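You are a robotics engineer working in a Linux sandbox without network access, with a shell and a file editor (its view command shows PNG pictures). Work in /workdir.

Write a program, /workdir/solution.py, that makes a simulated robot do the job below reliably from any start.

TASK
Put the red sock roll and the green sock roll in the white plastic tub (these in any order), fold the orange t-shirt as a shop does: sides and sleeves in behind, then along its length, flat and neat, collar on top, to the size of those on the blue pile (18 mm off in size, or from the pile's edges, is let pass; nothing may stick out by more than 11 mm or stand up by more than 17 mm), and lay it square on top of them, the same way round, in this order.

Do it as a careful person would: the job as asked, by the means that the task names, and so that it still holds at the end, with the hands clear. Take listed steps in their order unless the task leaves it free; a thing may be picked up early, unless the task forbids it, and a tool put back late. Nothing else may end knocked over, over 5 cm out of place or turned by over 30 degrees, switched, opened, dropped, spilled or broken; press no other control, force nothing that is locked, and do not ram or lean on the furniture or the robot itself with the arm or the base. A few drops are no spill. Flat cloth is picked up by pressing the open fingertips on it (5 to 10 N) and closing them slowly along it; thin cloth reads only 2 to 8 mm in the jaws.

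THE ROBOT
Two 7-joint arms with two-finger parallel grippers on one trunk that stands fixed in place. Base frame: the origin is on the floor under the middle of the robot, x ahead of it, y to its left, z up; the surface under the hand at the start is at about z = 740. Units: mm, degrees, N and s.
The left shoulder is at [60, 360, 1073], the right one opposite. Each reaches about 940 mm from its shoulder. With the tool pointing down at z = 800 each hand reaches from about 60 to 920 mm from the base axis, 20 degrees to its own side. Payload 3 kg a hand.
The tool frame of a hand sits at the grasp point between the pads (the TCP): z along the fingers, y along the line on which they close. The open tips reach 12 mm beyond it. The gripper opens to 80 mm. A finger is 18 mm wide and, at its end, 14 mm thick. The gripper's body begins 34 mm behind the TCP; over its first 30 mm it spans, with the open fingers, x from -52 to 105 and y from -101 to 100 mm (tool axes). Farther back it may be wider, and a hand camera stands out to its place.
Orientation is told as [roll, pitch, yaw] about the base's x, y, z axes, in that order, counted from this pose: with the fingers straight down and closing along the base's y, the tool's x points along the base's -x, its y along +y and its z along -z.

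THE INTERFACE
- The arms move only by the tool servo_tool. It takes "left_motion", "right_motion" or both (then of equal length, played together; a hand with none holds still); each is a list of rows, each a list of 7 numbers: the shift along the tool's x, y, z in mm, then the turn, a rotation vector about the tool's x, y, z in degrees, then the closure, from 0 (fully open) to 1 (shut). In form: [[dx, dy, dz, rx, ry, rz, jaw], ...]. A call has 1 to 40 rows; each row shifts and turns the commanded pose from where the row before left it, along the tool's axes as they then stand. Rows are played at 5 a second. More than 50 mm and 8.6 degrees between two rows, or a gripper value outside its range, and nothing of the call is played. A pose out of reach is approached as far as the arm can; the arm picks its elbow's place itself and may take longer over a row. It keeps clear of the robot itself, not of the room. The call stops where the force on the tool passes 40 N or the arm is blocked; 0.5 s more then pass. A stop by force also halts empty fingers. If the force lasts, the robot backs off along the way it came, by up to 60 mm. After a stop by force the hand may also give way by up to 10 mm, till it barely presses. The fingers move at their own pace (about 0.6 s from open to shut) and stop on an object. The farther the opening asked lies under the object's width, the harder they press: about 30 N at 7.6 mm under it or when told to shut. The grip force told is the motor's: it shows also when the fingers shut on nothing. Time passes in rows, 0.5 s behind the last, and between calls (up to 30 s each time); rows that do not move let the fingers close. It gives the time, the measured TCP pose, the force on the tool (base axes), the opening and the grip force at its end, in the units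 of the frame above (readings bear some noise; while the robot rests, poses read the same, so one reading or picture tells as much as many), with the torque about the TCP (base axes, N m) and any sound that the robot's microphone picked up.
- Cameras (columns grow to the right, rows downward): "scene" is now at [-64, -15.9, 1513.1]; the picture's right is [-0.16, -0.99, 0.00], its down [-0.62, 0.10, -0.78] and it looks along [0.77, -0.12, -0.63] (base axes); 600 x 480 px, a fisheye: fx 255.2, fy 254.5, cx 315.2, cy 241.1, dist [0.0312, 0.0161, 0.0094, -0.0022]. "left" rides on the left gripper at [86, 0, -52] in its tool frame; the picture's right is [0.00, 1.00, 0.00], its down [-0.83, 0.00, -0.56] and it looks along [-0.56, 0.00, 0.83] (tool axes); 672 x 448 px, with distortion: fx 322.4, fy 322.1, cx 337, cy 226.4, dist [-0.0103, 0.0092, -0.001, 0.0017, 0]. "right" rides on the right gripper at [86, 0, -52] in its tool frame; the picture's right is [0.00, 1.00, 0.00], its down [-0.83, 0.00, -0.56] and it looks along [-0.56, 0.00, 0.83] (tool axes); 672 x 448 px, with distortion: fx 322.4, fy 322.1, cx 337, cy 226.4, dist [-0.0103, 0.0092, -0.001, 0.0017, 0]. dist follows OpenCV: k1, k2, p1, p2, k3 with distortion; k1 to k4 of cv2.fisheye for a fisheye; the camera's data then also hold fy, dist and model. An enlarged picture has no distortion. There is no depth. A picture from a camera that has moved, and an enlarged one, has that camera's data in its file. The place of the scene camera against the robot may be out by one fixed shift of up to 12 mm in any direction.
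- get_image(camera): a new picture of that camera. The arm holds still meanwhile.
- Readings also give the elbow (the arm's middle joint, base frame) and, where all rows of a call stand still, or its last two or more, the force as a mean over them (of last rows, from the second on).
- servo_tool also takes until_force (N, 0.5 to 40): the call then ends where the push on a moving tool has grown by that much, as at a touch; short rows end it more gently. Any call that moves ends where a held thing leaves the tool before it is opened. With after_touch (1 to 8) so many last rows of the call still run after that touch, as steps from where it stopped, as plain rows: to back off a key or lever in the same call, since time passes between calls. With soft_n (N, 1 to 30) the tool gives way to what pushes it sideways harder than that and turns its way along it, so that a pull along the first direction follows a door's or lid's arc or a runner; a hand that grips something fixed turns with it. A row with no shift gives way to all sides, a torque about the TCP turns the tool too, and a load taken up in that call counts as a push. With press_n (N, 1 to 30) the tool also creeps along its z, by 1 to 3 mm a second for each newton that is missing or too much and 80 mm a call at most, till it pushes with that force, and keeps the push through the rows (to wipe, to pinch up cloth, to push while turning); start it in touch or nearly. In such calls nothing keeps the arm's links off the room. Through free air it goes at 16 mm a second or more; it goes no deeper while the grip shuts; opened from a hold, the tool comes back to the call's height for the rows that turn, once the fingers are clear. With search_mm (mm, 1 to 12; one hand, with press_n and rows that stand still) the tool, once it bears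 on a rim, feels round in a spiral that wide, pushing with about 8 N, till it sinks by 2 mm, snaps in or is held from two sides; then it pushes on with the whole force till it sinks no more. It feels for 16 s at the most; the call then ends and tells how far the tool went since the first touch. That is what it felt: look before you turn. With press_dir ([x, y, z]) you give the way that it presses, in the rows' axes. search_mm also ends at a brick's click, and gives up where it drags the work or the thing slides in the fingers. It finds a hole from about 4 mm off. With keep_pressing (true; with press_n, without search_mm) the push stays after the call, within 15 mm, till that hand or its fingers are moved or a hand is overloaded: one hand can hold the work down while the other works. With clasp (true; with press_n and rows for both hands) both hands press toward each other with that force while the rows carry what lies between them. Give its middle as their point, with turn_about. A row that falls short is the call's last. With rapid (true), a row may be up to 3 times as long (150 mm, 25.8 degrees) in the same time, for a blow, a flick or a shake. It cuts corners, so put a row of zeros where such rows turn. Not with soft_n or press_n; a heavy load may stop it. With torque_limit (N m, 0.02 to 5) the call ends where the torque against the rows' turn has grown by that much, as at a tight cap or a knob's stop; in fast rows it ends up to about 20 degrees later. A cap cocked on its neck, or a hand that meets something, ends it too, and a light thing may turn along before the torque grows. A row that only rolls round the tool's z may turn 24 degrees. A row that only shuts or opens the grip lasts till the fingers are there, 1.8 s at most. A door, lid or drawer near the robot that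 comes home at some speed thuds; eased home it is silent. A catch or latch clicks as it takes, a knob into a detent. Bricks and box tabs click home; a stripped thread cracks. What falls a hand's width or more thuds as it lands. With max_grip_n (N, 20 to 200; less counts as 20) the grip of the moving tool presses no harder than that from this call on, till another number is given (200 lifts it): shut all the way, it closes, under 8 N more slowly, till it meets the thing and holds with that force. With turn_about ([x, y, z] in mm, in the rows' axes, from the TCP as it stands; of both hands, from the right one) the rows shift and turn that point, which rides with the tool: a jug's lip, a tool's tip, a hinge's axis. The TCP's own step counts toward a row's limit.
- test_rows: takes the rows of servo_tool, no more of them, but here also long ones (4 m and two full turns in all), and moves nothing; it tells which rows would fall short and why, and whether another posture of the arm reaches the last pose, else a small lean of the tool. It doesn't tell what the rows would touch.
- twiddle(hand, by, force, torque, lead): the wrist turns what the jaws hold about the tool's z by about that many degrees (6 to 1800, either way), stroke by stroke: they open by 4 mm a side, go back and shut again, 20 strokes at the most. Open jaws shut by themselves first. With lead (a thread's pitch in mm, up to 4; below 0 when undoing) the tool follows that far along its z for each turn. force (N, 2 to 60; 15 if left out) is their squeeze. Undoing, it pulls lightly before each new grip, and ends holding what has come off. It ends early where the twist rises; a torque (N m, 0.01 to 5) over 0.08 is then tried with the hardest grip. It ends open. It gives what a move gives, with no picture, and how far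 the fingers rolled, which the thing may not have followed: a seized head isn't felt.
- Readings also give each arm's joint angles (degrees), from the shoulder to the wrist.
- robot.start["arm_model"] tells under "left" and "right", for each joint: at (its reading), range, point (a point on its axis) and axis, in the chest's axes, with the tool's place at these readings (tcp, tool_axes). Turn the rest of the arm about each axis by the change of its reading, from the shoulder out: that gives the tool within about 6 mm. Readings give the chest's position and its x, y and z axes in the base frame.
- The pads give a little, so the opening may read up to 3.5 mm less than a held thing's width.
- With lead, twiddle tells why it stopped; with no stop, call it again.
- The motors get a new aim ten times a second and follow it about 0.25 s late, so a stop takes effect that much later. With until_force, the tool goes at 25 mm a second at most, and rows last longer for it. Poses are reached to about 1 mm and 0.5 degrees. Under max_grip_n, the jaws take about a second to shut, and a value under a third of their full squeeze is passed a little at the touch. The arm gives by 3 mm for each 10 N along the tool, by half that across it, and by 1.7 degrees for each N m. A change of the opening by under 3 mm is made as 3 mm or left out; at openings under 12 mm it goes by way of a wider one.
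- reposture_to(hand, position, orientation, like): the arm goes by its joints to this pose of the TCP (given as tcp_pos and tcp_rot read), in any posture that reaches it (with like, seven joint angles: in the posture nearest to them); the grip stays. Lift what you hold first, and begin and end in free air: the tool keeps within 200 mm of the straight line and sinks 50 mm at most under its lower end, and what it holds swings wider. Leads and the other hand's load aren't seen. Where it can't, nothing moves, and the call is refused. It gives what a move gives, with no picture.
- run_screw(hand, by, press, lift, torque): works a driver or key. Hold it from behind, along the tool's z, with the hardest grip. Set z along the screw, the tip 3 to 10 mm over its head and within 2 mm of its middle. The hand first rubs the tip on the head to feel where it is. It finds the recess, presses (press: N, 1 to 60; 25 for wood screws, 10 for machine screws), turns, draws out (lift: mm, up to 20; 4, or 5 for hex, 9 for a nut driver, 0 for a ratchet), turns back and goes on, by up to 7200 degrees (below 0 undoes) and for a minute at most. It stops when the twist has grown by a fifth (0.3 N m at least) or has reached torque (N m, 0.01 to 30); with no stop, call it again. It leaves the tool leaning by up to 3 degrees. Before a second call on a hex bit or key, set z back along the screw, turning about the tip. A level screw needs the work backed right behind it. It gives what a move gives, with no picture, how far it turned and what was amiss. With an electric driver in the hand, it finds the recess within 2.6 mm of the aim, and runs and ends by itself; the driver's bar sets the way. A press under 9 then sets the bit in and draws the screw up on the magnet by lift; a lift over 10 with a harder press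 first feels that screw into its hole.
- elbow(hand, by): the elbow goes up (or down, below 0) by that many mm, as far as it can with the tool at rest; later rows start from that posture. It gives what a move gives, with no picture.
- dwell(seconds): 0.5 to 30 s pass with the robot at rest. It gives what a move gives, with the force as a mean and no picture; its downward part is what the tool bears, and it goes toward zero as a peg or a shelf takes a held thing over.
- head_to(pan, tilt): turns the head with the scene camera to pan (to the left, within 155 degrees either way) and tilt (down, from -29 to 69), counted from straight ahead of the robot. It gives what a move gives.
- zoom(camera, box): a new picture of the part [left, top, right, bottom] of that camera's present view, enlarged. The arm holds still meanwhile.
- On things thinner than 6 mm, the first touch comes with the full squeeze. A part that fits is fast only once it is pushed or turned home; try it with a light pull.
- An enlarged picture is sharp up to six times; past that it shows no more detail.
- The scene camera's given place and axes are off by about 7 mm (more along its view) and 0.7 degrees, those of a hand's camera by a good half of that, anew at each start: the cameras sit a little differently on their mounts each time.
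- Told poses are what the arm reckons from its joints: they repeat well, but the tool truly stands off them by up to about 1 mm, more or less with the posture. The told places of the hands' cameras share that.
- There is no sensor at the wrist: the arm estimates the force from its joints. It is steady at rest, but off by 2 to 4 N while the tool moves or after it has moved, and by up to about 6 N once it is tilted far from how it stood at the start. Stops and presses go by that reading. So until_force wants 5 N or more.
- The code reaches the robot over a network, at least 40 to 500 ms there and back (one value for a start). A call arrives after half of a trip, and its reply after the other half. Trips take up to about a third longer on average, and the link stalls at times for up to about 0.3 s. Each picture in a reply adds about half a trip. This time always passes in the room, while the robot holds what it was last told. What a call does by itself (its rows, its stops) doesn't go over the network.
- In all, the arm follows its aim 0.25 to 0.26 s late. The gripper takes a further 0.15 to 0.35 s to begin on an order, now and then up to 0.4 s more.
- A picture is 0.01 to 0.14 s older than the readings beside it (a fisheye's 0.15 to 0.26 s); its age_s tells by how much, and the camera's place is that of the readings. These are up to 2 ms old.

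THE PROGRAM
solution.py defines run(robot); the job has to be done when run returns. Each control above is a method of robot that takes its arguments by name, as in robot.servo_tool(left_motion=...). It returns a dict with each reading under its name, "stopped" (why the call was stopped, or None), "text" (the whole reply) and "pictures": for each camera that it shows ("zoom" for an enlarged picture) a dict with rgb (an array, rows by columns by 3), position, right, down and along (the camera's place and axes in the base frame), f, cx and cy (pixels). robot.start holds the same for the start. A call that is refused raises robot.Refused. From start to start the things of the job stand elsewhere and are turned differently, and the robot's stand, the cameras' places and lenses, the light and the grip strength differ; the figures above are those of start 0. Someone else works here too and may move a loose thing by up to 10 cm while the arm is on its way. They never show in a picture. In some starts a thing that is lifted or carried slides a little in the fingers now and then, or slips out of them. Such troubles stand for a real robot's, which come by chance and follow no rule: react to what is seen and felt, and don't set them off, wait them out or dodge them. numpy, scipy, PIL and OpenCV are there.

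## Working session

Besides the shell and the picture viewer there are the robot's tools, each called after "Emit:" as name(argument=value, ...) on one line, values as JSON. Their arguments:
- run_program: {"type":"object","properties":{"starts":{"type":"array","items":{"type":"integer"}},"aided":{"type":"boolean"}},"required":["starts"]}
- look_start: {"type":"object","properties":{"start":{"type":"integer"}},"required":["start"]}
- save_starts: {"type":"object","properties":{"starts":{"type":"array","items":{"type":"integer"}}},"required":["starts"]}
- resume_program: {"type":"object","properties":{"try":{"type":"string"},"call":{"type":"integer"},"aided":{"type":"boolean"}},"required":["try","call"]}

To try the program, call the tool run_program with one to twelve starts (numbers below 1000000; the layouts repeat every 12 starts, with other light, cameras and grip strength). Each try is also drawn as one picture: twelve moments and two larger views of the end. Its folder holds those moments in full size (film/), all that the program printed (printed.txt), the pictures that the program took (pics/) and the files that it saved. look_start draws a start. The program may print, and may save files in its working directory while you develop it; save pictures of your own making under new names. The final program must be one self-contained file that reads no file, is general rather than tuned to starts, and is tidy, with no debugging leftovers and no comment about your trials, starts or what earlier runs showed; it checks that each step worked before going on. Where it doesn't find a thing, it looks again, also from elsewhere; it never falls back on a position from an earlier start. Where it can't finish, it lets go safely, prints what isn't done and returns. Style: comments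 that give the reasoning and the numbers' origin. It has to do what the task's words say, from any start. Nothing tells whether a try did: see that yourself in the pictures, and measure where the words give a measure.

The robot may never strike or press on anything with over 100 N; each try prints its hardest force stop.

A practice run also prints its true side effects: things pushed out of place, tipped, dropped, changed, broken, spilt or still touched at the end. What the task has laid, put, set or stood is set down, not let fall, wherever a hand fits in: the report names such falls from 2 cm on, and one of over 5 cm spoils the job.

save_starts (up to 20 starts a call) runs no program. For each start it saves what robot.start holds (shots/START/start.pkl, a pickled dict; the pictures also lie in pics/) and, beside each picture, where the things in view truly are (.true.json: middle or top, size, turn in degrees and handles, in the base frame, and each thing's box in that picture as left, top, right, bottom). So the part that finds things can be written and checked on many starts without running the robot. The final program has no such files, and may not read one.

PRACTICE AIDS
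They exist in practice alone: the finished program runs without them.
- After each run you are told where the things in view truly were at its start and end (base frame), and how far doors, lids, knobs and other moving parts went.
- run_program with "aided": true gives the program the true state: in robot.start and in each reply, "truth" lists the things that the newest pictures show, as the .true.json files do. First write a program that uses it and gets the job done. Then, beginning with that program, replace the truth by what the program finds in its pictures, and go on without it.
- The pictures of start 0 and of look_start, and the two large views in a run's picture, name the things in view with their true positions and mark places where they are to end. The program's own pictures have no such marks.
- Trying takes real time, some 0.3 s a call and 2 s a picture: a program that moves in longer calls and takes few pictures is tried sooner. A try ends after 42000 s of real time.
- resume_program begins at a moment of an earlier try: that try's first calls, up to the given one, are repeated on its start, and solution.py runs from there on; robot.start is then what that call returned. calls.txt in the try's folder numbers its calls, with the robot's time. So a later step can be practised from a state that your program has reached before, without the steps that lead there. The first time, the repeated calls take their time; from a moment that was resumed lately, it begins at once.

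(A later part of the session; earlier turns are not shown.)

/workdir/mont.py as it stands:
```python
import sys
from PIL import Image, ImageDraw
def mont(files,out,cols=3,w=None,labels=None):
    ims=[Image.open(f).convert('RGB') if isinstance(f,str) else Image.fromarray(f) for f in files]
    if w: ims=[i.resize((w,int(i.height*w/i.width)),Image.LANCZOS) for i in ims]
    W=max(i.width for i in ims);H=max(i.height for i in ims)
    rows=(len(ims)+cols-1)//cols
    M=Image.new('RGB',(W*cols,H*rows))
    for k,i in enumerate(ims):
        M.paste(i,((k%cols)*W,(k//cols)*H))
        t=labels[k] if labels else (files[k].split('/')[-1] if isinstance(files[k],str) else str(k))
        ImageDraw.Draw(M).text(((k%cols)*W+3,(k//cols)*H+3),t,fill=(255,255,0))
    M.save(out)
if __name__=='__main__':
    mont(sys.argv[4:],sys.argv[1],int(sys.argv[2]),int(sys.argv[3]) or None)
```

Emit:
run_program(starts=[0], aided=true)

```text
start 0: the program ran to its end; ended at 21 s after 15 calls; force stops 0; side effects: wa tee is still touched; picture: runs/003_start0/film.png
truly, at the start (base frame, mm): red sock roll middle [627.0, -194.0, 762.0], turned -79.0 degrees; tub top [941.0, -318.0, 744.0], turned -84.0 degrees; green sock roll middle [760.0, -197.0, 762.0], turned -99.0 degrees; orange t-shirt middle [735.0, 362.0, 769.0], its own corners (two of the hem, then the upper outer ends) [[723.0, 277.0, 746.0], [768.0, 355.0, 758.0], [633.0, 356.0, 745.0], [806.0, 336.0, 745.0]], the middle of its top edge [659.0, 440.0, 747.0], 19% lying open; folded blue t-shirt middle [698.0, -389.0, 771.0], turned -75.0 degrees; grey laundry basket middle [733.0, 370.0, 770.0], turned -99.0 degrees; folded blue t-shirt middle [705.0, -393.0, 750.0], turned -77.0 degrees
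truly, at the end (base frame, mm): red sock roll middle [627.0, -194.0, 762.0], turned -79.0 degrees; tub top [941.0, -318.0, 744.0], turned -84.0 degrees; green sock roll middle [760.0, -197.0, 762.0], turned -99.0 degrees; orange t-shirt middle [742.0, 246.0, 1180.0], its own corners (two of the hem, then the upper outer ends) [[793.0, 239.0, 1095.0], [767.0, 246.0, 1223.0], [691.0, 262.0, 1015.0], [824.0, 245.0, 1066.0]], the middle of its top edge [729.0, 279.0, 1117.0], 13% lying open; folded blue t-shirt middle [698.0, -389.0, 771.0], turned -75.0 degrees; folded blue t-shirt middle [705.0, -393.0, 750.0], turned -77.0 degrees
659.0, 440.0, 747.0]}
{'position': array([-6.5500e+01, -1.0000e-01,  1.5077e+03]), 'right': array([-3.e-04, -1.e+00,  0.e+00]), 'down': array([-6.703e-01,  2.000e-04, -7.421e-01]), 'along': array([ 7.421e-01, -2.000e-04, -6.703e-01]), 'f': 635.5, 'cx': 315.8, 'cy': 303.2, 'age_s': 0.175, 'rgb': (600, 600, 3)}
   TRUTH {'name': 'orange t-shirt', 'centre': [735.0, 362.0, 769.0], 'corners': [[647.0, 482.0, 748.0], [609.0, 359.0, 761.0], [800.0, 261.0, 756.0], [847.0, 357.0, 759.0]], 'top_z': 828.0, 'own_corners': [[723.0, 277.0, 746.0], [768.0, 355.0, 758.0], [633.0, 356.0, 745.0], [806.0, 336.0, 745.0]], 'lies_open': 0.19, 'neck': [659.0, 440.0, 747.0]}
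{'position': array([ 536.2, -389.9, 1128.7]), 'right': array([0.0034, 1.    , 0.0014]), 'down': array([ 0.9694, -0.0037,  0.2455]), 'along': array([ 2.456e-01,  5.000e-04, -9.694e-01]), 'f': 574.6, 'cx': 331.4, 'cy': 226.0, 'age_s': 0.043, 'rgb': (448, 672, 3)}
right hand would fall short: row 1 (row 1: the arm is stretched; short by 62.0 mm and 3.0 degrees; no clear posture reaches the last pose from here)
right hand would fall short: row 1 (row 1: the arm is stretched; short by 92.0 mm and 4.0 degrees; no clear posture reaches the last pose from here)
right hand would fall short: row 1 (row 1: the arm is stretched; short by 121.0 mm and 5.0 degrees; no clear posture reaches the last pose from here)
  t=6.3 real 5.7 l [734.5, 361.2, 850.2] [-0.1, 0.3, -0.1] w56.1 F[-0.7, 3.4, -1.1] r [449.3, -449.5, 1049.4] [-0.2, -0.1, 0.1] w80.1 F[-1.1, -0.8, -0.7] 
  t=8.0 real 32.3 l [735.8, 361.9, 781.1] [-0.1, 0.0, -0.1] w56.1 F[0.1, 0.8, 1.0] 
  t=16.0 real 254.4 l [735.5, 362.2, 780.5] [-0.1, 0.0, 0.0] w8.1 F[0.1, 1.5, -1.2] 
  t=20.3 real 97.1 l [733.7, 235.1, 1269.0] [-0.1, -0.3, 0.0] w7.8 F[1.0, 0.8, -3.3] 
   TRUTH {'name': 'orange t-shirt', 'centre': [741.0, 240.0, 1180.0], 'corners': [[668.0, 304.0, 1095.0], [633.0, 208.0, 1217.0], [826.0, 155.0, 1147.0], [809.0, 311.0, 1125.0]], 'top_z': 1291.0, 'own_corners': [[791.0, 225.0, 1096.0], [767.0, 243.0, 1223.0], [681.0, 244.0, 1016.0], [823.0, 227.0, 1066.0]], 'lies_open': 0.13, 'neck': [730.0, 269.0, 1115.0]}
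   TRUTH {'name': 'orange t-shirt', 'centre': [742.0, 244.0, 1180.0], 'corners': [[670.0, 309.0, 1096.0], [634.0, 209.0, 1216.0], [827.0, 163.0, 1142.0], [806.0, 320.0, 1128.0]], 'top_z': 1291.0, 'own_corners': [[792.0, 235.0, 1095.0], [767.0, 245.0, 1223.0], [690.0, 253.0, 1015.0], [819.0, 239.0, 1065.0]], 'lies_open': 0.13, 'neck': [730.0, 274.0, 1116.0]}
```

```bash
cd /workdir; ls -R runs/003_start0 | head -60; cat runs/003_start0/calls.txt | cut -c1-300; head -c 3500 runs/003_start0/printed.txt; which gcc g++ cc clang tcc as ld rustc go; python3 -c "import numba" ; python3 -c "import torch"; python3 -c "import mujoco"; ls $(python3 -c "import numpy,os;print(os.path.dirname(os.path.dirname(numpy.__file__)))"); lscpu | egrep "Model name|Flags" | cut -c1-900
```

```text
runs/003_start0:
calls.txt
film
film.png
l0.pkl
pics
printed.txt
r0.pkl
s1.pkl
solution.py
z0.pkl
z1.pkl
z2.pkl

runs/003_start0/film:
00_0s.png
01_0s.png
02_6s.png
03_6s.png
04_6s.png
05_16s.png
06_16s.png
07_21s.png
08_21s.png
09_21s.png
10_21s.png
11_21s.png

runs/003_start0/pics:
000_left.json
000_left.png
000_right.json
000_right.png
000_scene.json
000_scene.png
002_left.json
002_left.png
003_right.json
003_right.png
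005_zoom.json
005_zoom.png
006_zoom.json
006_zoom.png
016_scene.json
016_scene.png
017_zoom.json
017_zoom.png
1 1.8 s servo_tool
2 1.9 s get_image
3 2.2 s get_image
4 3.5 s head_to
5 3.7 s zoom
6 4.0 s zoom
7 4.2 s test_rows
8 4.4 s test_rows
9 4.6 s test_rows
10 6.3 s servo_tool
11 8.0 s servo_tool
12 16.0 s servo_tool
13 20.3 s servo_tool
14 20.5 s get_image
15 20.8 s zoom
[{'name': 'red sock roll', 'centre': [627.0, -194.0, 762.0], 'size': [64.0, 53.0, 45.0], 'yaw': -79.0, 'tilt': 0, 'foot_top_z': [740.0, 785.0]}, {'name': 'tub', 'top': [941.0, -318.0, 744.0], 'size': [174.0, 119.0], 'yaw': -84.0}, {'name': 'green sock roll', 'centre': [760.0, -197.0, 762.0], 'size': [64.0, 53.0, 45.0], 'yaw': -99.0, 'tilt': 0, 'foot_top_z': [740.0, 785.0]}, {'name': 'orange t-shirt', 'centre': [735.0, 362.0, 769.0], 'corners': [[647.0, 482.0, 748.0], [609.0, 359.0, 761.0], [800.0, 261.0, 756.0], [847.0, 357.0, 759.0]], 'top_z': 828.0, 'own_corners': [[723.0, 277.0, 746.0], [76
  t=1.8 real 6.3 l [620.5, 362.9, 999.7] [0.0, 20.0, 0.1] w80.1 F[2.2, -1.3, -1.1] r [600.2, -390.0, 1049.7] [0.2, 20.1, 0.0] w80.1 F[0.3, -0.5, 0.0] 
time: 1.8
left_tcp_pos: [620.5, 362.9, 999.7]
left_tcp_rot: [0.0, 20.0, 0.1]
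left_ft_force: [2.2, -1.3, -1.1]
left_torque: [0.05, 0.38, -0.05]
left_width: 80.1
left_gripper_force: 0.0
left_joint angles: [2.0, 17.9, -2.5, 102.6, 0.6, 79.5, -0.6]
left_elbow: [236.0, 357.9, 1347.9]
right_tcp_pos: [600.2, -390.0, 1049.7]
right_tcp_rot: [0.2, 20.1, 0.0]
right_ft_force: [0.3, -0.5, 0.0]
right_torque: [0.11, 0.04, 0.1]
right_width: 80.1
right_gripper_force: 0.1
right_joint angles: [-1.0, 12.1, -2.1, 103.3, -0.4, 84.7, -2.9]
right_elbow: [207.1, -365.0, 1365.0]
left joints allow a turn about the tool's z of: [210.0, -120.0]
right joints allow a turn about the tool's z of: [120.0, -210.0]
chest position: [0.4, 0.2, 1072.9]
chest axes: [[1.0, 0.0, -0.0002], [0.0, 1.0, 0.0], [0.0002, 0.0, 1.0]]
head pan, tilt: [-9.0, 39.0]
dict_keys(['stopped', 'text', 'time', 'left_tcp_pos', 'left_tcp_rot', 'left_ft_force', 'left_torque', 'left_width', 'left_gripper_force', 'left_joint angles', 'left_elbow', 'right_tcp_pos', 'right_tcp_rot', 'right_ft_force', 'right_torque', 'right_width', 'right_gripper_force', 'right_joint angles', 'right_elbow', "left joints allow a turn about the tool's z of", "right joints allow a turn about the tool's z of", 'chest position', 'chest axes', 'head pan, tilt', 'truth', 'pictures']) []
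   TRUTH {'name': 'orange t-shirt', 'centre': [735.0, 362.0, 769.0], 'corners': [[647.0, 482.0, 748.0], [609.0, 359.0, 761.0], [800.0, 261.0, 756.0], [847.0, 357.0, 759.0]], 'top_z': 828.0, 'own_corners': [[723.0, 277.0, 746.0], [768.0, 355.0, 758.0], [633.0, 356.0, 745.0], [806.0, 336.0, 745.0]], 'lies_open': 0.19, 'neck': [659.0, 440.0, 747.0]}
   TRUTH {'name': 'orange t-shirt', 'centre': [735.0, 362.0, 769.0], 'corners': [[647.0, 482.0, 748.0], [609.0, 359.0, 761.0], [800.0, 261.0, 756.0], [847.0, 357.0, 759.0]], 'top_z': 828.0, 'own_corners': [[723.0, 277.0, 746.0], [768.0, 355.0, 758.0], [633.0, 356.0, 745.0], [806.0, 336.0, 745.0]], 'lies_open': 0.19, 'neck': [659.0, 440.0, 747.0]}
time: 3.5
left_tcp_pos: [620.2, 362.5, 1000.0]
left_tcp_rot: [0.1, 19.9, 0.2]
left_ft_force: [1.2, -0.4, -0.8]
left_torque: [-0.04, 0.31, -0.03]
left_width: 80.1
left_gripper_force: 0.1
left_joint angles: [2.0, 17.8, -2.5, 102.7, 0.6, 79.4, -0.5]
left_elbow: [234.9, 357.0, 1349.0]
right_tcp_pos: [599.8, -389.7, 1050.0]
right_tcp_rot: [0.1, 20.0, 0.0]
right_ft_force: [0.6, -0.5, -0.1]
right_torque: [0.08, 0.12, 0.06]
right_width: 80.1
right_gripper_force: 0.1
right_joint angles: [-0.9, 12.0, -2.1, 103.3, -0.5, 84.6, -2.8]
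right_elbow: [205.9, -365.1, 1365.0]
chest position: [0.1, 0.2, 1072.9]
chest axes: [[1.0, 0.0, 0.0], [0.0, 1.0, 0.0], [0.0, 0.0, 1.0]]
head pan, tilt: [0.0, 42.1] []
   TRUTH {'name': 'orange t-shirt', 'cenOpenGL
PIL
__pycache__
absl
absl_py-2.2.2.dist-info
etils
etils-1.12.0.dist-info
fsspec
fsspec-2024.12.0.dist-info
glfw
glfw-2.10.0.dist-info
importlib_resources
importlib_resources-6.4.4.dist-info
mujoco
mujoco-3.10.0.dist-info
mujoco.libs
numpy
numpy-2.3.5.dist-info
numpy.libs
pillow-12.3.0.dist-info
pillow.libs
pyopengl-3.1.10.dist-info
scipy
scipy-1.16.1.dist-info
scipy.libs
typing_extensions-4.15.0.dist-info
typing_extensions.py
zipp
zipp-3.21.0.dist-infowhich: no gcc in (/usr/local/sbin:/usr/local/bin:/usr/sbin:/usr/bin:/sbin:/bin)
which: no g++ in (/usr/local/sbin:/usr/local/bin:/usr/sbin:/usr/bin:/sbin:/bin)
which: no cc in (/usr/local/sbin:/usr/local/bin:/usr/sbin:/usr/bin:/sbin:/bin)
which: no clang in (/usr/local/sbin:/usr/local/bin:/usr/sbin:/usr/bin:/sbin:/bin)
which: no tcc in (/usr/local/sbin:/usr/local/bin:/usr/sbin:/usr/bin:/sbin:/bin)
which: no as in (/usr/local/sbin:/usr/local/bin:/usr/sbin:/usr/bin:/sbin:/bin)
which: no ld in (/usr/local/sbin:/usr/local/bin:/usr/sbin:/usr/bin:/sbin:/bin)
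which: no rustc in (/usr/local/sbin:/usr/local/bin:/usr/sbin:/usr/bin:/sbin:/bin)
which: no go in (/usr/local/sbin:/usr/local/bin:/usr/sbin:/usr/bin:/sbin:/bin)
Traceback (most recent call last):
  File "<string>", line 1, in <module>
    import numba
ModuleNotFoundError: No module named 'numba'
Traceback (most recent call last):
  File "<string>", line 1, in <module>
    import torch
ModuleNotFoundError: No module named 'torch'
bash: lscpu: command not found
```

View /workdir/runs/003_start0/film.png

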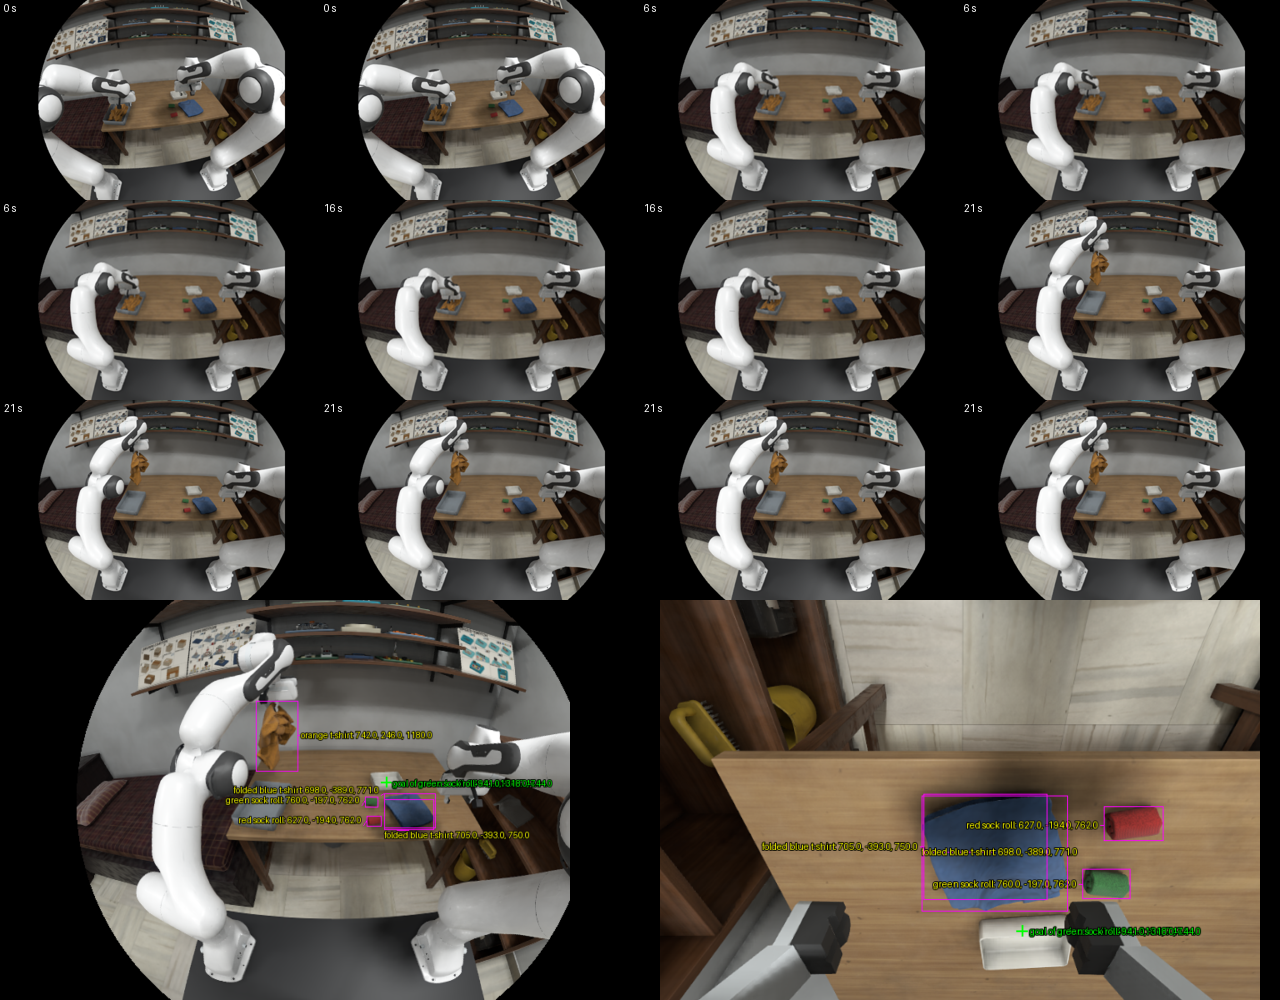

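View /workdir/view/a.png

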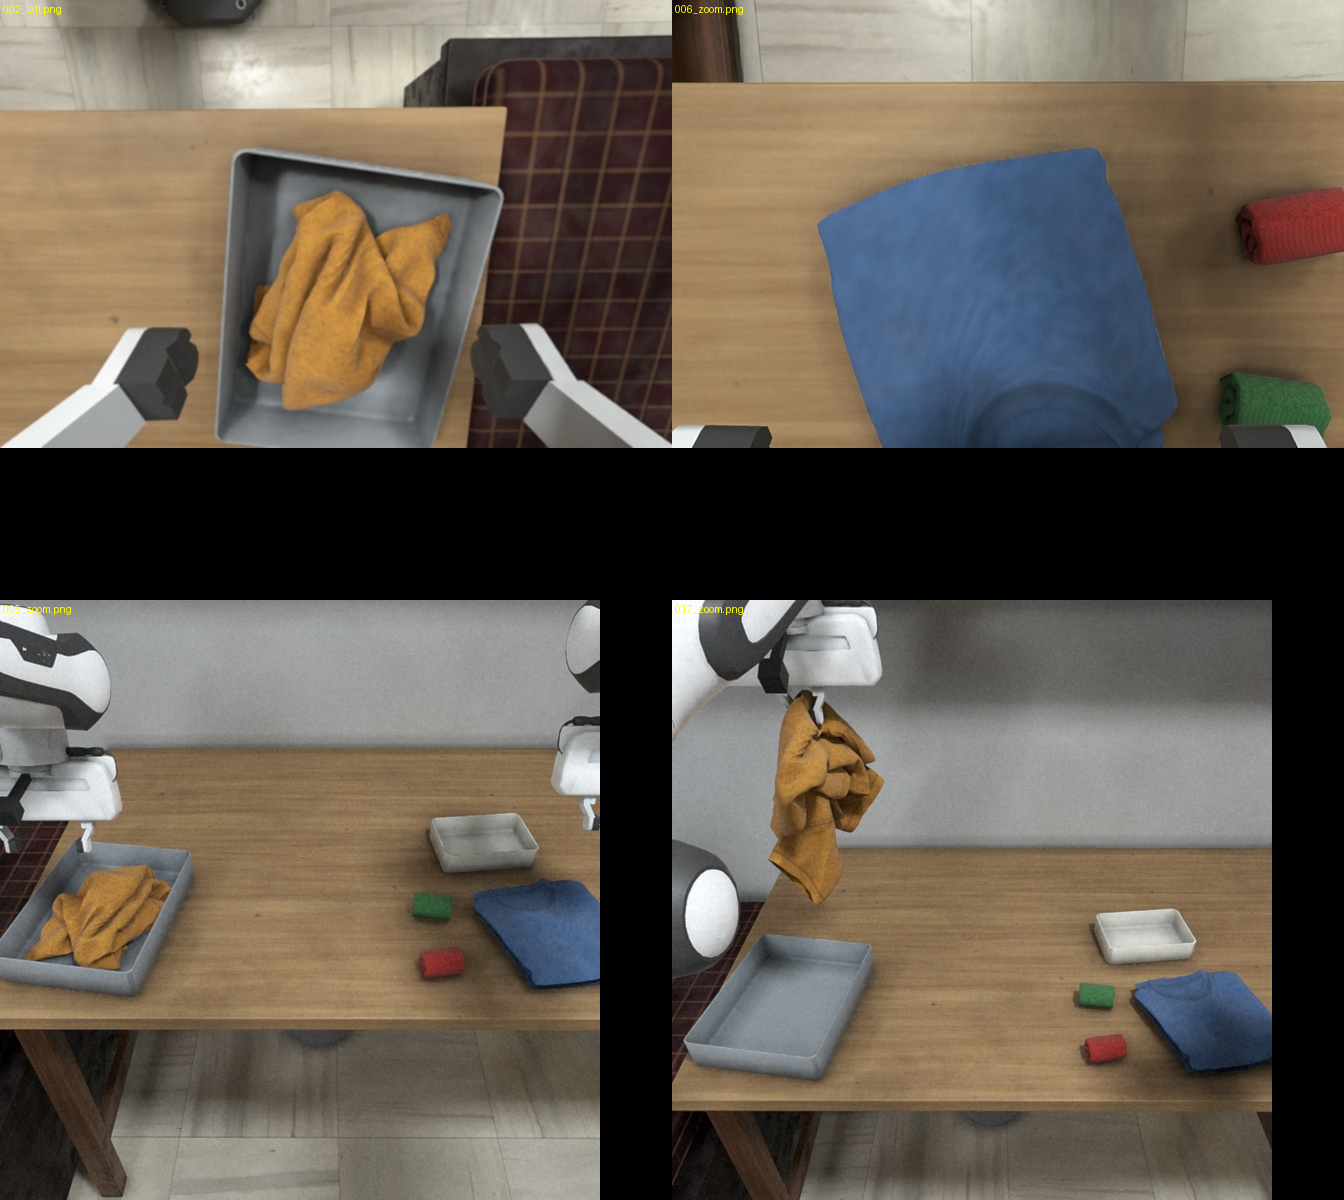

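Emit:
run_program(starts=[0,2,6,7], aided=true)

```text
start 0: the program ran to its end; ended at 21 s after 11 calls; force stops 0; side effects: none; picture: runs/004_start0/film.png
truly, at the start (base frame, mm): red sock roll middle [627.0, -194.0, 762.0], turned -79.0 degrees; tub top [941.0, -318.0, 744.0], turned -84.0 degrees; green sock roll middle [760.0, -197.0, 762.0], turned -99.0 degrees; orange t-shirt middle [735.0, 362.0, 769.0], its own corners (two of the hem, then the upper outer ends) [[723.0, 277.0, 746.0], [768.0, 355.0, 758.0], [633.0, 356.0, 745.0], [806.0, 336.0, 745.0]], the middle of its top edge [659.0, 440.0, 747.0], 19% lying open; folded blue t-shirt middle [698.0, -389.0, 771.0], turned -75.0 degrees; grey laundry basket middle [733.0, 370.0, 770.0], turned -99.0 degrees; folded blue t-shirt middle [705.0, -393.0, 750.0], turned -77.0 degrees
truly, at the end (base frame, mm): red sock roll middle [627.0, -194.0, 762.0], turned -79.0 degrees; tub top [941.0, -318.0, 744.0], turned -84.0 degrees; green sock roll middle [760.0, -197.0, 762.0], turned -99.0 degrees; orange t-shirt middle [703.0, 62.0, 769.0], its own corners (two of the hem, then the upper outer ends) [[742.0, -9.0, 742.0], [740.0, 84.0, 787.0], [674.0, 2.0, 741.0], [784.0, -11.0, 741.0]], the middle of its top edge [675.0, 60.0, 743.0], 16% lying open; folded blue t-shirt middle [698.0, -389.0, 771.0], turned -75.0 degrees; folded blue t-shirt middle [705.0, -393.0, 750.0], turned -77.0 degrees
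WALL 1798506626.223308
  t=3.6 real 7.4 l [735.0, 362.5, 859.9] [-0.1, 0.0, -8.7] w40.2 F[1.1, 1.2, -1.6] r [519.7, -340.2, 1049.8] [0.1, 19.9, 0.1] w80.1 F[1.5, -1.2, 0.3] 
  t=6.3 real 102.2 l [734.6, 362.0, 805.0] [0.0, 0.0, -9.2] w6.9 F[0.3, 1.3, -1.5] 
  t=9.8 real 129.5 l [701.3, 39.6, 1199.8] [0.2, -35.0, -19.7] w6.6 F[-1.2, 1.3, -3.0] 
   TRUTH {'name': 'orange t-shirt', 'centre': [731.0, 32.0, 1102.0], 'corners': [[723.0, 119.0, 1026.0], [623.0, 35.0, 1092.0], [781.0, -67.0, 1090.0], [814.0, 96.0, 1055.0]], 'top_z': 1219.0, 'own_corners': [[779.0, -5.0, 1034.0], [753.0, 18.0, 1163.0], [700.0, 9.0, 928.0], [798.0, -9.0, 1007.0]], 'lies_open': 0.13, 'neck': [730.0, 74.0, 1036.0]}
  t=15.7 real 194.2 l [559.2, 11.3, 1099.8] [0.0, 24.8, 0.0] w79.8 F[0.2, -0.6, -1.3] 
   TRUTH {'name': 'orange t-shirt', 'centre': [703.0, 62.0, 769.0], 'corners': [[592.0, 108.0, 774.0], [579.0, 73.0, 764.0], [788.0, -28.0, 766.0], [782.0, 107.0, 772.0]], 'top_z': 815.0, 'own_corners': [[742.0, -9.0, 742.0], [740.0, 84.0, 787.0], [674.0, 2.0, 741.0], [784.0, -11.0, 741.0]], 'lies_open': 0.16, 'neck': [675.0, 60.0, 743.0]}
   TRUTH {'name': 'orange t-shirt', 'centre': [703.0, 62.0, 769.0], 'corners': [[592.0, 108.0, 774.0], [579.0, 73.0, 764.0], [788.0, -28.0, 766.0], [782.0, 107.0, 772.0]], 'top_z': 815.0, 'own_corners': [[742.0, -9.0, 742.0], [740.0, 84.0, 787.0], [674.0, 2.0, 741.0], [784.0, -11.0, 741.0]], 'lies_open': 0.16, 'neck': [675.0, 60.0, 743.0]}
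dwell 17.9 3.8817481994628906
dwell 19.6 5.038534164428711
dwell 21.3 3.5891880989074707
WALL 1798507086.814752

start 2: the program ran to its end; ended at 21 s after 11 calls; force stops 0; side effects: wa tee is still touched; picture: runs/004_start2/film.png
truly, at the start (base frame, mm): red sock roll middle [624.0, -332.0, 762.0], turned -104.0 degrees; tub top [936.0, -455.0, 744.0], turned -86.0 degrees; green sock roll middle [750.0, -349.0, 762.0], turned -94.0 degrees; orange t-shirt middle [712.0, 191.0, 769.0], its own corners (two of the hem, then the upper outer ends) [[716.0, 105.0, 746.0], [744.0, 190.0, 758.0], [613.0, 165.0, 745.0], [785.0, 178.0, 745.0]], the middle of its top edge [622.0, 253.0, 747.0], 19% lying open; grey laundry basket middle [708.0, 198.0, 770.0], turned -88.0 degrees; folded blue t-shirt middle [683.0, -526.0, 771.0], turned -97.0 degrees; folded blue t-shirt middle [689.0, -532.0, 750.0], turned -100.0 degrees
truly, at the end (base frame, mm): red sock roll middle [624.0, -332.0, 762.0], turned -104.0 degrees; tub top [936.0, -455.0, 744.0], turned -86.0 degrees; green sock roll middle [750.0, -349.0, 762.0], turned -94.0 degrees; orange t-shirt middle [723.0, -209.0, 1047.0], its own corners (two of the hem, then the upper outer ends) [[769.0, -233.0, 974.0], [752.0, -219.0, 1101.0], [689.0, -221.0, 867.0], [791.0, -233.0, 946.0]], the middle of its top edge [710.0, -171.0, 985.0], 12% lying open; folded blue t-shirt middle [683.0, -526.0, 771.0], turned -97.0 degrees; folded blue t-shirt middle [689.0, -532.0, 750.0], turned -100.0 degrees
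WALL 1798506626.0703413
  t=3.2 real 5.2 l [712.2, 190.9, 860.1] [0.0, -0.1, 1.9] w40.2 F[3.0, 0.1, -1.1] r [519.8, -494.0, 1050.2] [-0.1, 20.0, -0.1] w80.0 F[1.2, 1.7, -1.3] 
  t=9.7 real 255.7 l [711.7, 191.2, 804.9] [0.1, -0.1, 1.9] w6.8 F[2.4, 0.2, 1.1] 
  t=13.3 real 150.6 l [701.4, -113.2, 1200.1] [-0.3, -34.7, -19.6] w6.8 F[1.8, -0.9, 0.0] 
   TRUTH {'name': 'orange t-shirt', 'centre': [729.0, -120.0, 1100.0], 'corners': [[798.0, -44.0, 1053.0], [639.0, -77.0, 1080.0], [638.0, -135.0, 1105.0], [793.0, -210.0, 1088.0]], 'top_z': 1218.0, 'own_corners': [[778.0, -149.0, 1032.0], [756.0, -127.0, 1157.0], [686.0, -153.0, 924.0], [796.0, -150.0, 1004.0]], 'lies_open': 0.12, 'neck': [721.0, -82.0, 1036.0]}
  t=15.3 real 44.0 l [700.3, -208.3, 1149.7] [-0.1, -28.9, -20.1] w6.8 F[2.9, -1.6, 1.2] 
   TRUTH {'name': 'orange t-shirt', 'centre': [722.0, -209.0, 1047.0], 'corners': [[786.0, -129.0, 1000.0], [633.0, -165.0, 1023.0], [640.0, -234.0, 1052.0], [791.0, -296.0, 1027.0]], 'top_z': 1166.0, 'own_corners': [[769.0, -233.0, 974.0], [752.0, -219.0, 1101.0], [686.0, -225.0, 867.0], [789.0, -233.0, 946.0]], 'lies_open': 0.12, 'neck': [707.0, -173.0, 985.0]}
   TRUTH {'name': 'orange t-shirt', 'centre': [724.0, -210.0, 1047.0], 'corners': [[644.0, -155.0, 1012.0], [633.0, -226.0, 1054.0], [789.0, -300.0, 1028.0], [791.0, -133.0, 1000.0]], 'top_z': 1166.0, 'own_corners': [[769.0, -237.0, 975.0], [752.0, -220.0, 1101.0], [693.0, -223.0, 866.0], [794.0, -237.0, 947.0]], 'lies_open': 0.12, 'neck': [711.0, -173.0, 984.0]}
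dwell 17.8 39.5691819190979
dwell 19.6 31.341121435165405
dwell 21.3 32.293113231658936
WALL 1798507214.824553

start 6: the program ran to its end; ended at 32 s after 11 calls; force stops 0; side effects: none; picture: runs/004_start6/film.png
truly, at the start (base frame, mm): red sock roll middle [637.0, -39.0, 762.0], turned -91.0 degrees; tub top [935.0, -177.0, 744.0], turned -83.0 degrees; green sock roll middle [760.0, -32.0, 762.0], turned -113.0 degrees; orange t-shirt middle [716.0, 459.0, 769.0], its own corners (two of the hem, then the upper outer ends) [[712.0, 373.0, 746.0], [749.0, 455.0, 758.0], [615.0, 442.0, 745.0], [788.0, 439.0, 745.0]], the middle of its top edge [633.0, 529.0, 747.0], 19% lying open; folded blue t-shirt middle [699.0, -215.0, 771.0], turned -89.0 degrees; folded blue t-shirt middle [705.0, -220.0, 750.0], turned -91.0 degrees; grey laundry basket middle [713.0, 466.0, 770.0], turned -93.0 degrees
truly, at the end (base frame, mm): red sock roll middle [637.0, -39.0, 762.0], turned -91.0 degrees; tub top [935.0, -177.0, 744.0], turned -83.0 degrees; green sock roll middle [760.0, -32.0, 762.0], turned -113.0 degrees; orange t-shirt middle [709.0, 194.0, 769.0], its own corners (two of the hem, then the upper outer ends) [[750.0, 127.0, 747.0], [746.0, 230.0, 776.0], [684.0, 118.0, 741.0], [781.0, 121.0, 741.0]], the middle of its top edge [686.0, 188.0, 742.0], 17% lying open; folded blue t-shirt middle [699.0, -215.0, 771.0], turned -89.0 degrees; folded blue t-shirt middle [705.0, -220.0, 750.0], turned -91.0 degrees
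WALL 1798506622.8455741
  t=4.0 real 8.2 l [716.4, 459.5, 859.4] [0.2, 0.3, -2.8] w40.0 F[-0.9, -0.7, 0.2] r [520.5, -204.4, 1049.9] [0.0, 19.9, -0.3] w80.0 F[0.9, 0.7, 0.4] 
  t=10.7 real 248.3 l [716.7, 458.1, 805.9] [0.2, 0.1, -2.8] w6.5 F[-2.4, -0.3, 0.7] 
  t=14.3 real 155.1 l [697.9, 176.8, 1200.5] [-0.2, -35.3, -20.0] w6.5 F[-0.1, -0.4, 0.1] 
   TRUTH {'name': 'orange t-shirt', 'centre': [726.0, 170.0, 1102.0], 'corners': [[633.0, 209.0, 1081.0], [627.0, 164.0, 1099.0], [779.0, 73.0, 1089.0], [806.0, 237.0, 1056.0]], 'top_z': 1219.0, 'own_corners': [[768.0, 140.0, 1032.0], [753.0, 160.0, 1157.0], [708.0, 141.0, 931.0], [786.0, 134.0, 1006.0]], 'lies_open': 0.12, 'neck': [719.0, 221.0, 1038.0]}
  t=25.2 real 219.6 l [559.0, 146.2, 1100.3] [0.0, 25.1, -0.1] w79.5 F[-1.1, 1.2, 0.9] 
   TRUTH {'name': 'orange t-shirt', 'centre': [709.0, 194.0, 769.0], 'corners': [[591.0, 240.0, 766.0], [600.0, 168.0, 754.0], [800.0, 107.0, 779.0], [787.0, 243.0, 775.0]], 'top_z': 815.0, 'own_corners': [[750.0, 127.0, 747.0], [746.0, 230.0, 776.0], [684.0, 118.0, 741.0], [781.0, 121.0, 741.0]], 'lies_open': 0.17, 'neck': [686.0, 188.0, 742.0]}
   TRUTH {'name': 'orange t-shirt', 'centre': [709.0, 194.0, 769.0], 'corners': [[591.0, 240.0, 766.0], [600.0, 168.0, 754.0], [800.0, 107.0, 779.0], [787.0, 243.0, 775.0]], 'top_z': 815.0, 'own_corners': [[750.0, 127.0, 747.0], [746.0, 230.0, 776.0], [684.0, 118.0, 741.0], [781.0, 121.0, 741.0]], 'lies_open': 0.17, 'neck': [686.0, 188.0, 742.0]}
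dwell 28.1 3.454167127609253
dwell 29.9 3.1946158409118652
dwell 31.8 3.6890528202056885
WALL 1798507284.1781137

start 7: the program ran to its end; ended at 26 s after 11 calls; force stops 0; side effects: none; picture: runs/004_start7/film.png
truly, at the start (base frame, mm): red sock roll middle [656.0, -175.0, 762.0], turned -72.0 degrees; tub top [940.0, -283.0, 744.0], turned -90.0 degrees; green sock roll middle [746.0, -181.0, 762.0], turned -96.0 degrees; orange t-shirt middle [736.0, 309.0, 769.0], its own corners (two of the hem, then the upper outer ends) [[728.0, 224.0, 746.0], [769.0, 304.0, 758.0], [635.0, 298.0, 745.0], [808.0, 286.0, 745.0]], the middle of its top edge [657.0, 384.0, 747.0], 19% lying open; grey laundry basket middle [734.0, 317.0, 770.0], turned -96.0 degrees; folded blue t-shirt middle [698.0, -394.0, 771.0], turned -82.0 degrees; folded blue t-shirt middle [705.0, -399.0, 750.0], turned -85.0 degrees
truly, at the end (base frame, mm): red sock roll middle [656.0, -175.0, 762.0], turned -72.0 degrees; tub top [940.0, -283.0, 744.0], turned -90.0 degrees; green sock roll middle [746.0, -181.0, 762.0], turned -96.0 degrees; orange t-shirt middle [706.0, 33.0, 768.0], its own corners (two of the hem, then the upper outer ends) [[738.0, -32.0, 742.0], [748.0, 66.0, 783.0], [687.0, -19.0, 741.0], [781.0, -31.0, 741.0]], the middle of its top edge [683.0, 15.0, 751.0], 17% lying open; folded blue t-shirt middle [698.0, -394.0, 771.0], turned -82.0 degrees; folded blue t-shirt middle [705.0, -399.0, 750.0], turned -85.0 degrees
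WALL 1798506626.0922165
  t=3.1 real 5.4 l [736.3, 308.6, 859.8] [0.1, 0.0, -6.0] w40.2 F[0.3, -0.3, 1.7] r [520.1, -368.3, 1049.7] [0.2, 20.0, 0.2] w80.0 F[0.5, 1.7, -1.3] 
  t=6.4 real 125.2 l [735.7, 308.7, 805.7] [0.2, -0.1, -6.0] w6.2 F[-0.1, 1.2, -0.7] 
  t=9.9 real 132.0 l [701.5, 13.6, 1201.0] [-0.2, -34.9, -19.9] w6.2 F[-0.5, 0.7, -1.2] 
   TRUTH {'name': 'orange t-shirt', 'centre': [731.0, 7.0, 1103.0], 'corners': [[636.0, 48.0, 1082.0], [639.0, -9.0, 1106.0], [797.0, -84.0, 1094.0], [803.0, 81.0, 1057.0]], 'top_z': 1221.0, 'own_corners': [[779.0, -24.0, 1035.0], [758.0, 0.0, 1159.0], [695.0, -17.0, 928.0], [796.0, -25.0, 1009.0]], 'lies_open': 0.12, 'neck': [729.0, 43.0, 1036.0]}
  t=20.2 real 281.7 l [560.0, -18.9, 1100.1] [0.0, 24.7, 0.2] w80.0 F[0.9, 1.3, 0.2] 
   TRUTH {'name': 'orange t-shirt', 'centre': [706.0, 33.0, 768.0], 'corners': [[771.0, 92.0, 773.0], [588.0, 77.0, 759.0], [675.0, -67.0, 762.0], [802.0, -57.0, 775.0]], 'top_z': 812.0, 'own_corners': [[738.0, -32.0, 742.0], [748.0, 66.0, 783.0], [687.0, -19.0, 741.0], [781.0, -31.0, 741.0]], 'lies_open': 0.17, 'neck': [683.0, 15.0, 751.0]}
   TRUTH {'name': 'orange t-shirt', 'centre': [706.0, 33.0, 768.0], 'corners': [[771.0, 92.0, 773.0], [588.0, 77.0, 759.0], [675.0, -67.0, 762.0], [802.0, -57.0, 775.0]], 'top_z': 812.0, 'own_corners': [[738.0, -32.0, 742.0], [748.0, 66.0, 783.0], [687.0, -19.0, 741.0], [781.0, -31.0, 741.0]], 'lies_open': 0.17, 'neck': [683.0, 15.0, 751.0]}
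dwell 22.4 3.5640971660614014
dwell 24.1 3.129798650741577
dwell 25.7 3.2638285160064697
WALL 1798507200.5525944
```

```bash
cd /workdir; tail -3 /tmp/load.txt; ls runs; for d in $(ls -d runs/* | tail -4); do echo $d; cut -c1-150 $d/printed.txt | grep -v TRUTH; done
```

```text
0.00 0.01 0.00 1/140 1214
0.00 0.00 0.00 1/140 1216
0.00 0.00 0.00 2/140 1218
002_start1
003_start0
004_start0
004_start2
004_start6
004_start7
runs/004_start0
WALL 1798506626.223308
  t=3.6 real 7.4 l [735.0, 362.5, 859.9] [-0.1, 0.0, -8.7] w40.2 F[1.1, 1.2, -1.6] r [519.7, -340.2, 1049.8] [0.1, 19.9, 0.1] w80.1 F[1.5, -1.2, 0.3] 
  t=6.3 real 102.2 l [734.6, 362.0, 805.0] [0.0, 0.0, -9.2] w6.9 F[0.3, 1.3, -1.5] 
  t=9.8 real 129.5 l [701.3, 39.6, 1199.8] [0.2, -35.0, -19.7] w6.6 F[-1.2, 1.3, -3.0] 
  t=15.7 real 194.2 l [559.2, 11.3, 1099.8] [0.0, 24.8, 0.0] w79.8 F[0.2, -0.6, -1.3] 
dwell 17.9 3.8817481994628906
dwell 19.6 5.038534164428711
dwell 21.3 3.5891880989074707
WALL 1798507086.814752
runs/004_start2
WALL 1798506626.0703413
  t=3.2 real 5.2 l [712.2, 190.9, 860.1] [0.0, -0.1, 1.9] w40.2 F[3.0, 0.1, -1.1] r [519.8, -494.0, 1050.2] [-0.1, 20.0, -0.1] w80.0 F[1.2, 1.7, -1.3]
  t=9.7 real 255.7 l [711.7, 191.2, 804.9] [0.1, -0.1, 1.9] w6.8 F[2.4, 0.2, 1.1] 
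  t=13.3 real 150.6 l [701.4, -113.2, 1200.1] [-0.3, -34.7, -19.6] w6.8 F[1.8, -0.9, 0.0] 
  t=15.3 real 44.0 l [700.3, -208.3, 1149.7] [-0.1, -28.9, -20.1] w6.8 F[2.9, -1.6, 1.2] 
dwell 17.8 39.5691819190979
dwell 19.6 31.341121435165405
dwell 21.3 32.293113231658936
WALL 1798507214.824553
runs/004_start6
WALL 1798506622.8455741
  t=4.0 real 8.2 l [716.4, 459.5, 859.4] [0.2, 0.3, -2.8] w40.0 F[-0.9, -0.7, 0.2] r [520.5, -204.4, 1049.9] [0.0, 19.9, -0.3] w80.0 F[0.9, 0.7, 0.4] 
  t=10.7 real 248.3 l [716.7, 458.1, 805.9] [0.2, 0.1, -2.8] w6.5 F[-2.4, -0.3, 0.7] 
  t=14.3 real 155.1 l [697.9, 176.8, 1200.5] [-0.2, -35.3, -20.0] w6.5 F[-0.1, -0.4, 0.1] 
  t=25.2 real 219.6 l [559.0, 146.2, 1100.3] [0.0, 25.1, -0.1] w79.5 F[-1.1, 1.2, 0.9] 
dwell 28.1 3.454167127609253
dwell 29.9 3.1946158409118652
dwell 31.8 3.6890528202056885
WALL 1798507284.1781137
runs/004_start7
WALL 1798506626.0922165
  t=3.1 real 5.4 l [736.3, 308.6, 859.8] [0.1, 0.0, -6.0] w40.2 F[0.3, -0.3, 1.7] r [520.1, -368.3, 1049.7] [0.2, 20.0, 0.2] w80.0 F[0.5, 1.7, -1.3] 
  t=6.4 real 125.2 l [735.7, 308.7, 805.7] [0.2, -0.1, -6.0] w6.2 F[-0.1, 1.2, -0.7] 
  t=9.9 real 132.0 l [701.5, 13.6, 1201.0] [-0.2, -34.9, -19.9] w6.2 F[-0.5, 0.7, -1.2] 
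  t=20.2 real 281.7 l [560.0, -18.9, 1100.1] [0.0, 24.7, 0.2] w80.0 F[0.9, 1.3, 0.2] 
dwell 22.4 3.5640971660614014
dwell 24.1 3.129798650741577
dwell 25.7 3.2638285160064697
WALL 1798507200.5525944
```

```bash
cd /workdir
ls runs/004_start0/pics; python3 -c "
from mont import mont
import pickle
L=lambda s,n: pickle.load(open(f'runs/004_start{s}/{n}.pkl','rb'))['rgb']
mont([L(0,'z1'),L(0,'l1'),L(6,'l1'),L(6,'z1'),L(7,'l1'),L(2,'z2')],'view/a.png',3)
"
```

```text
000_left.json
000_left.png
000_right.json
000_right.png
000_scene.json
000_scene.png
006_zoom.json
006_zoom.png
009_left.json
009_left.png
010_zoom.json
010_zoom.png
```

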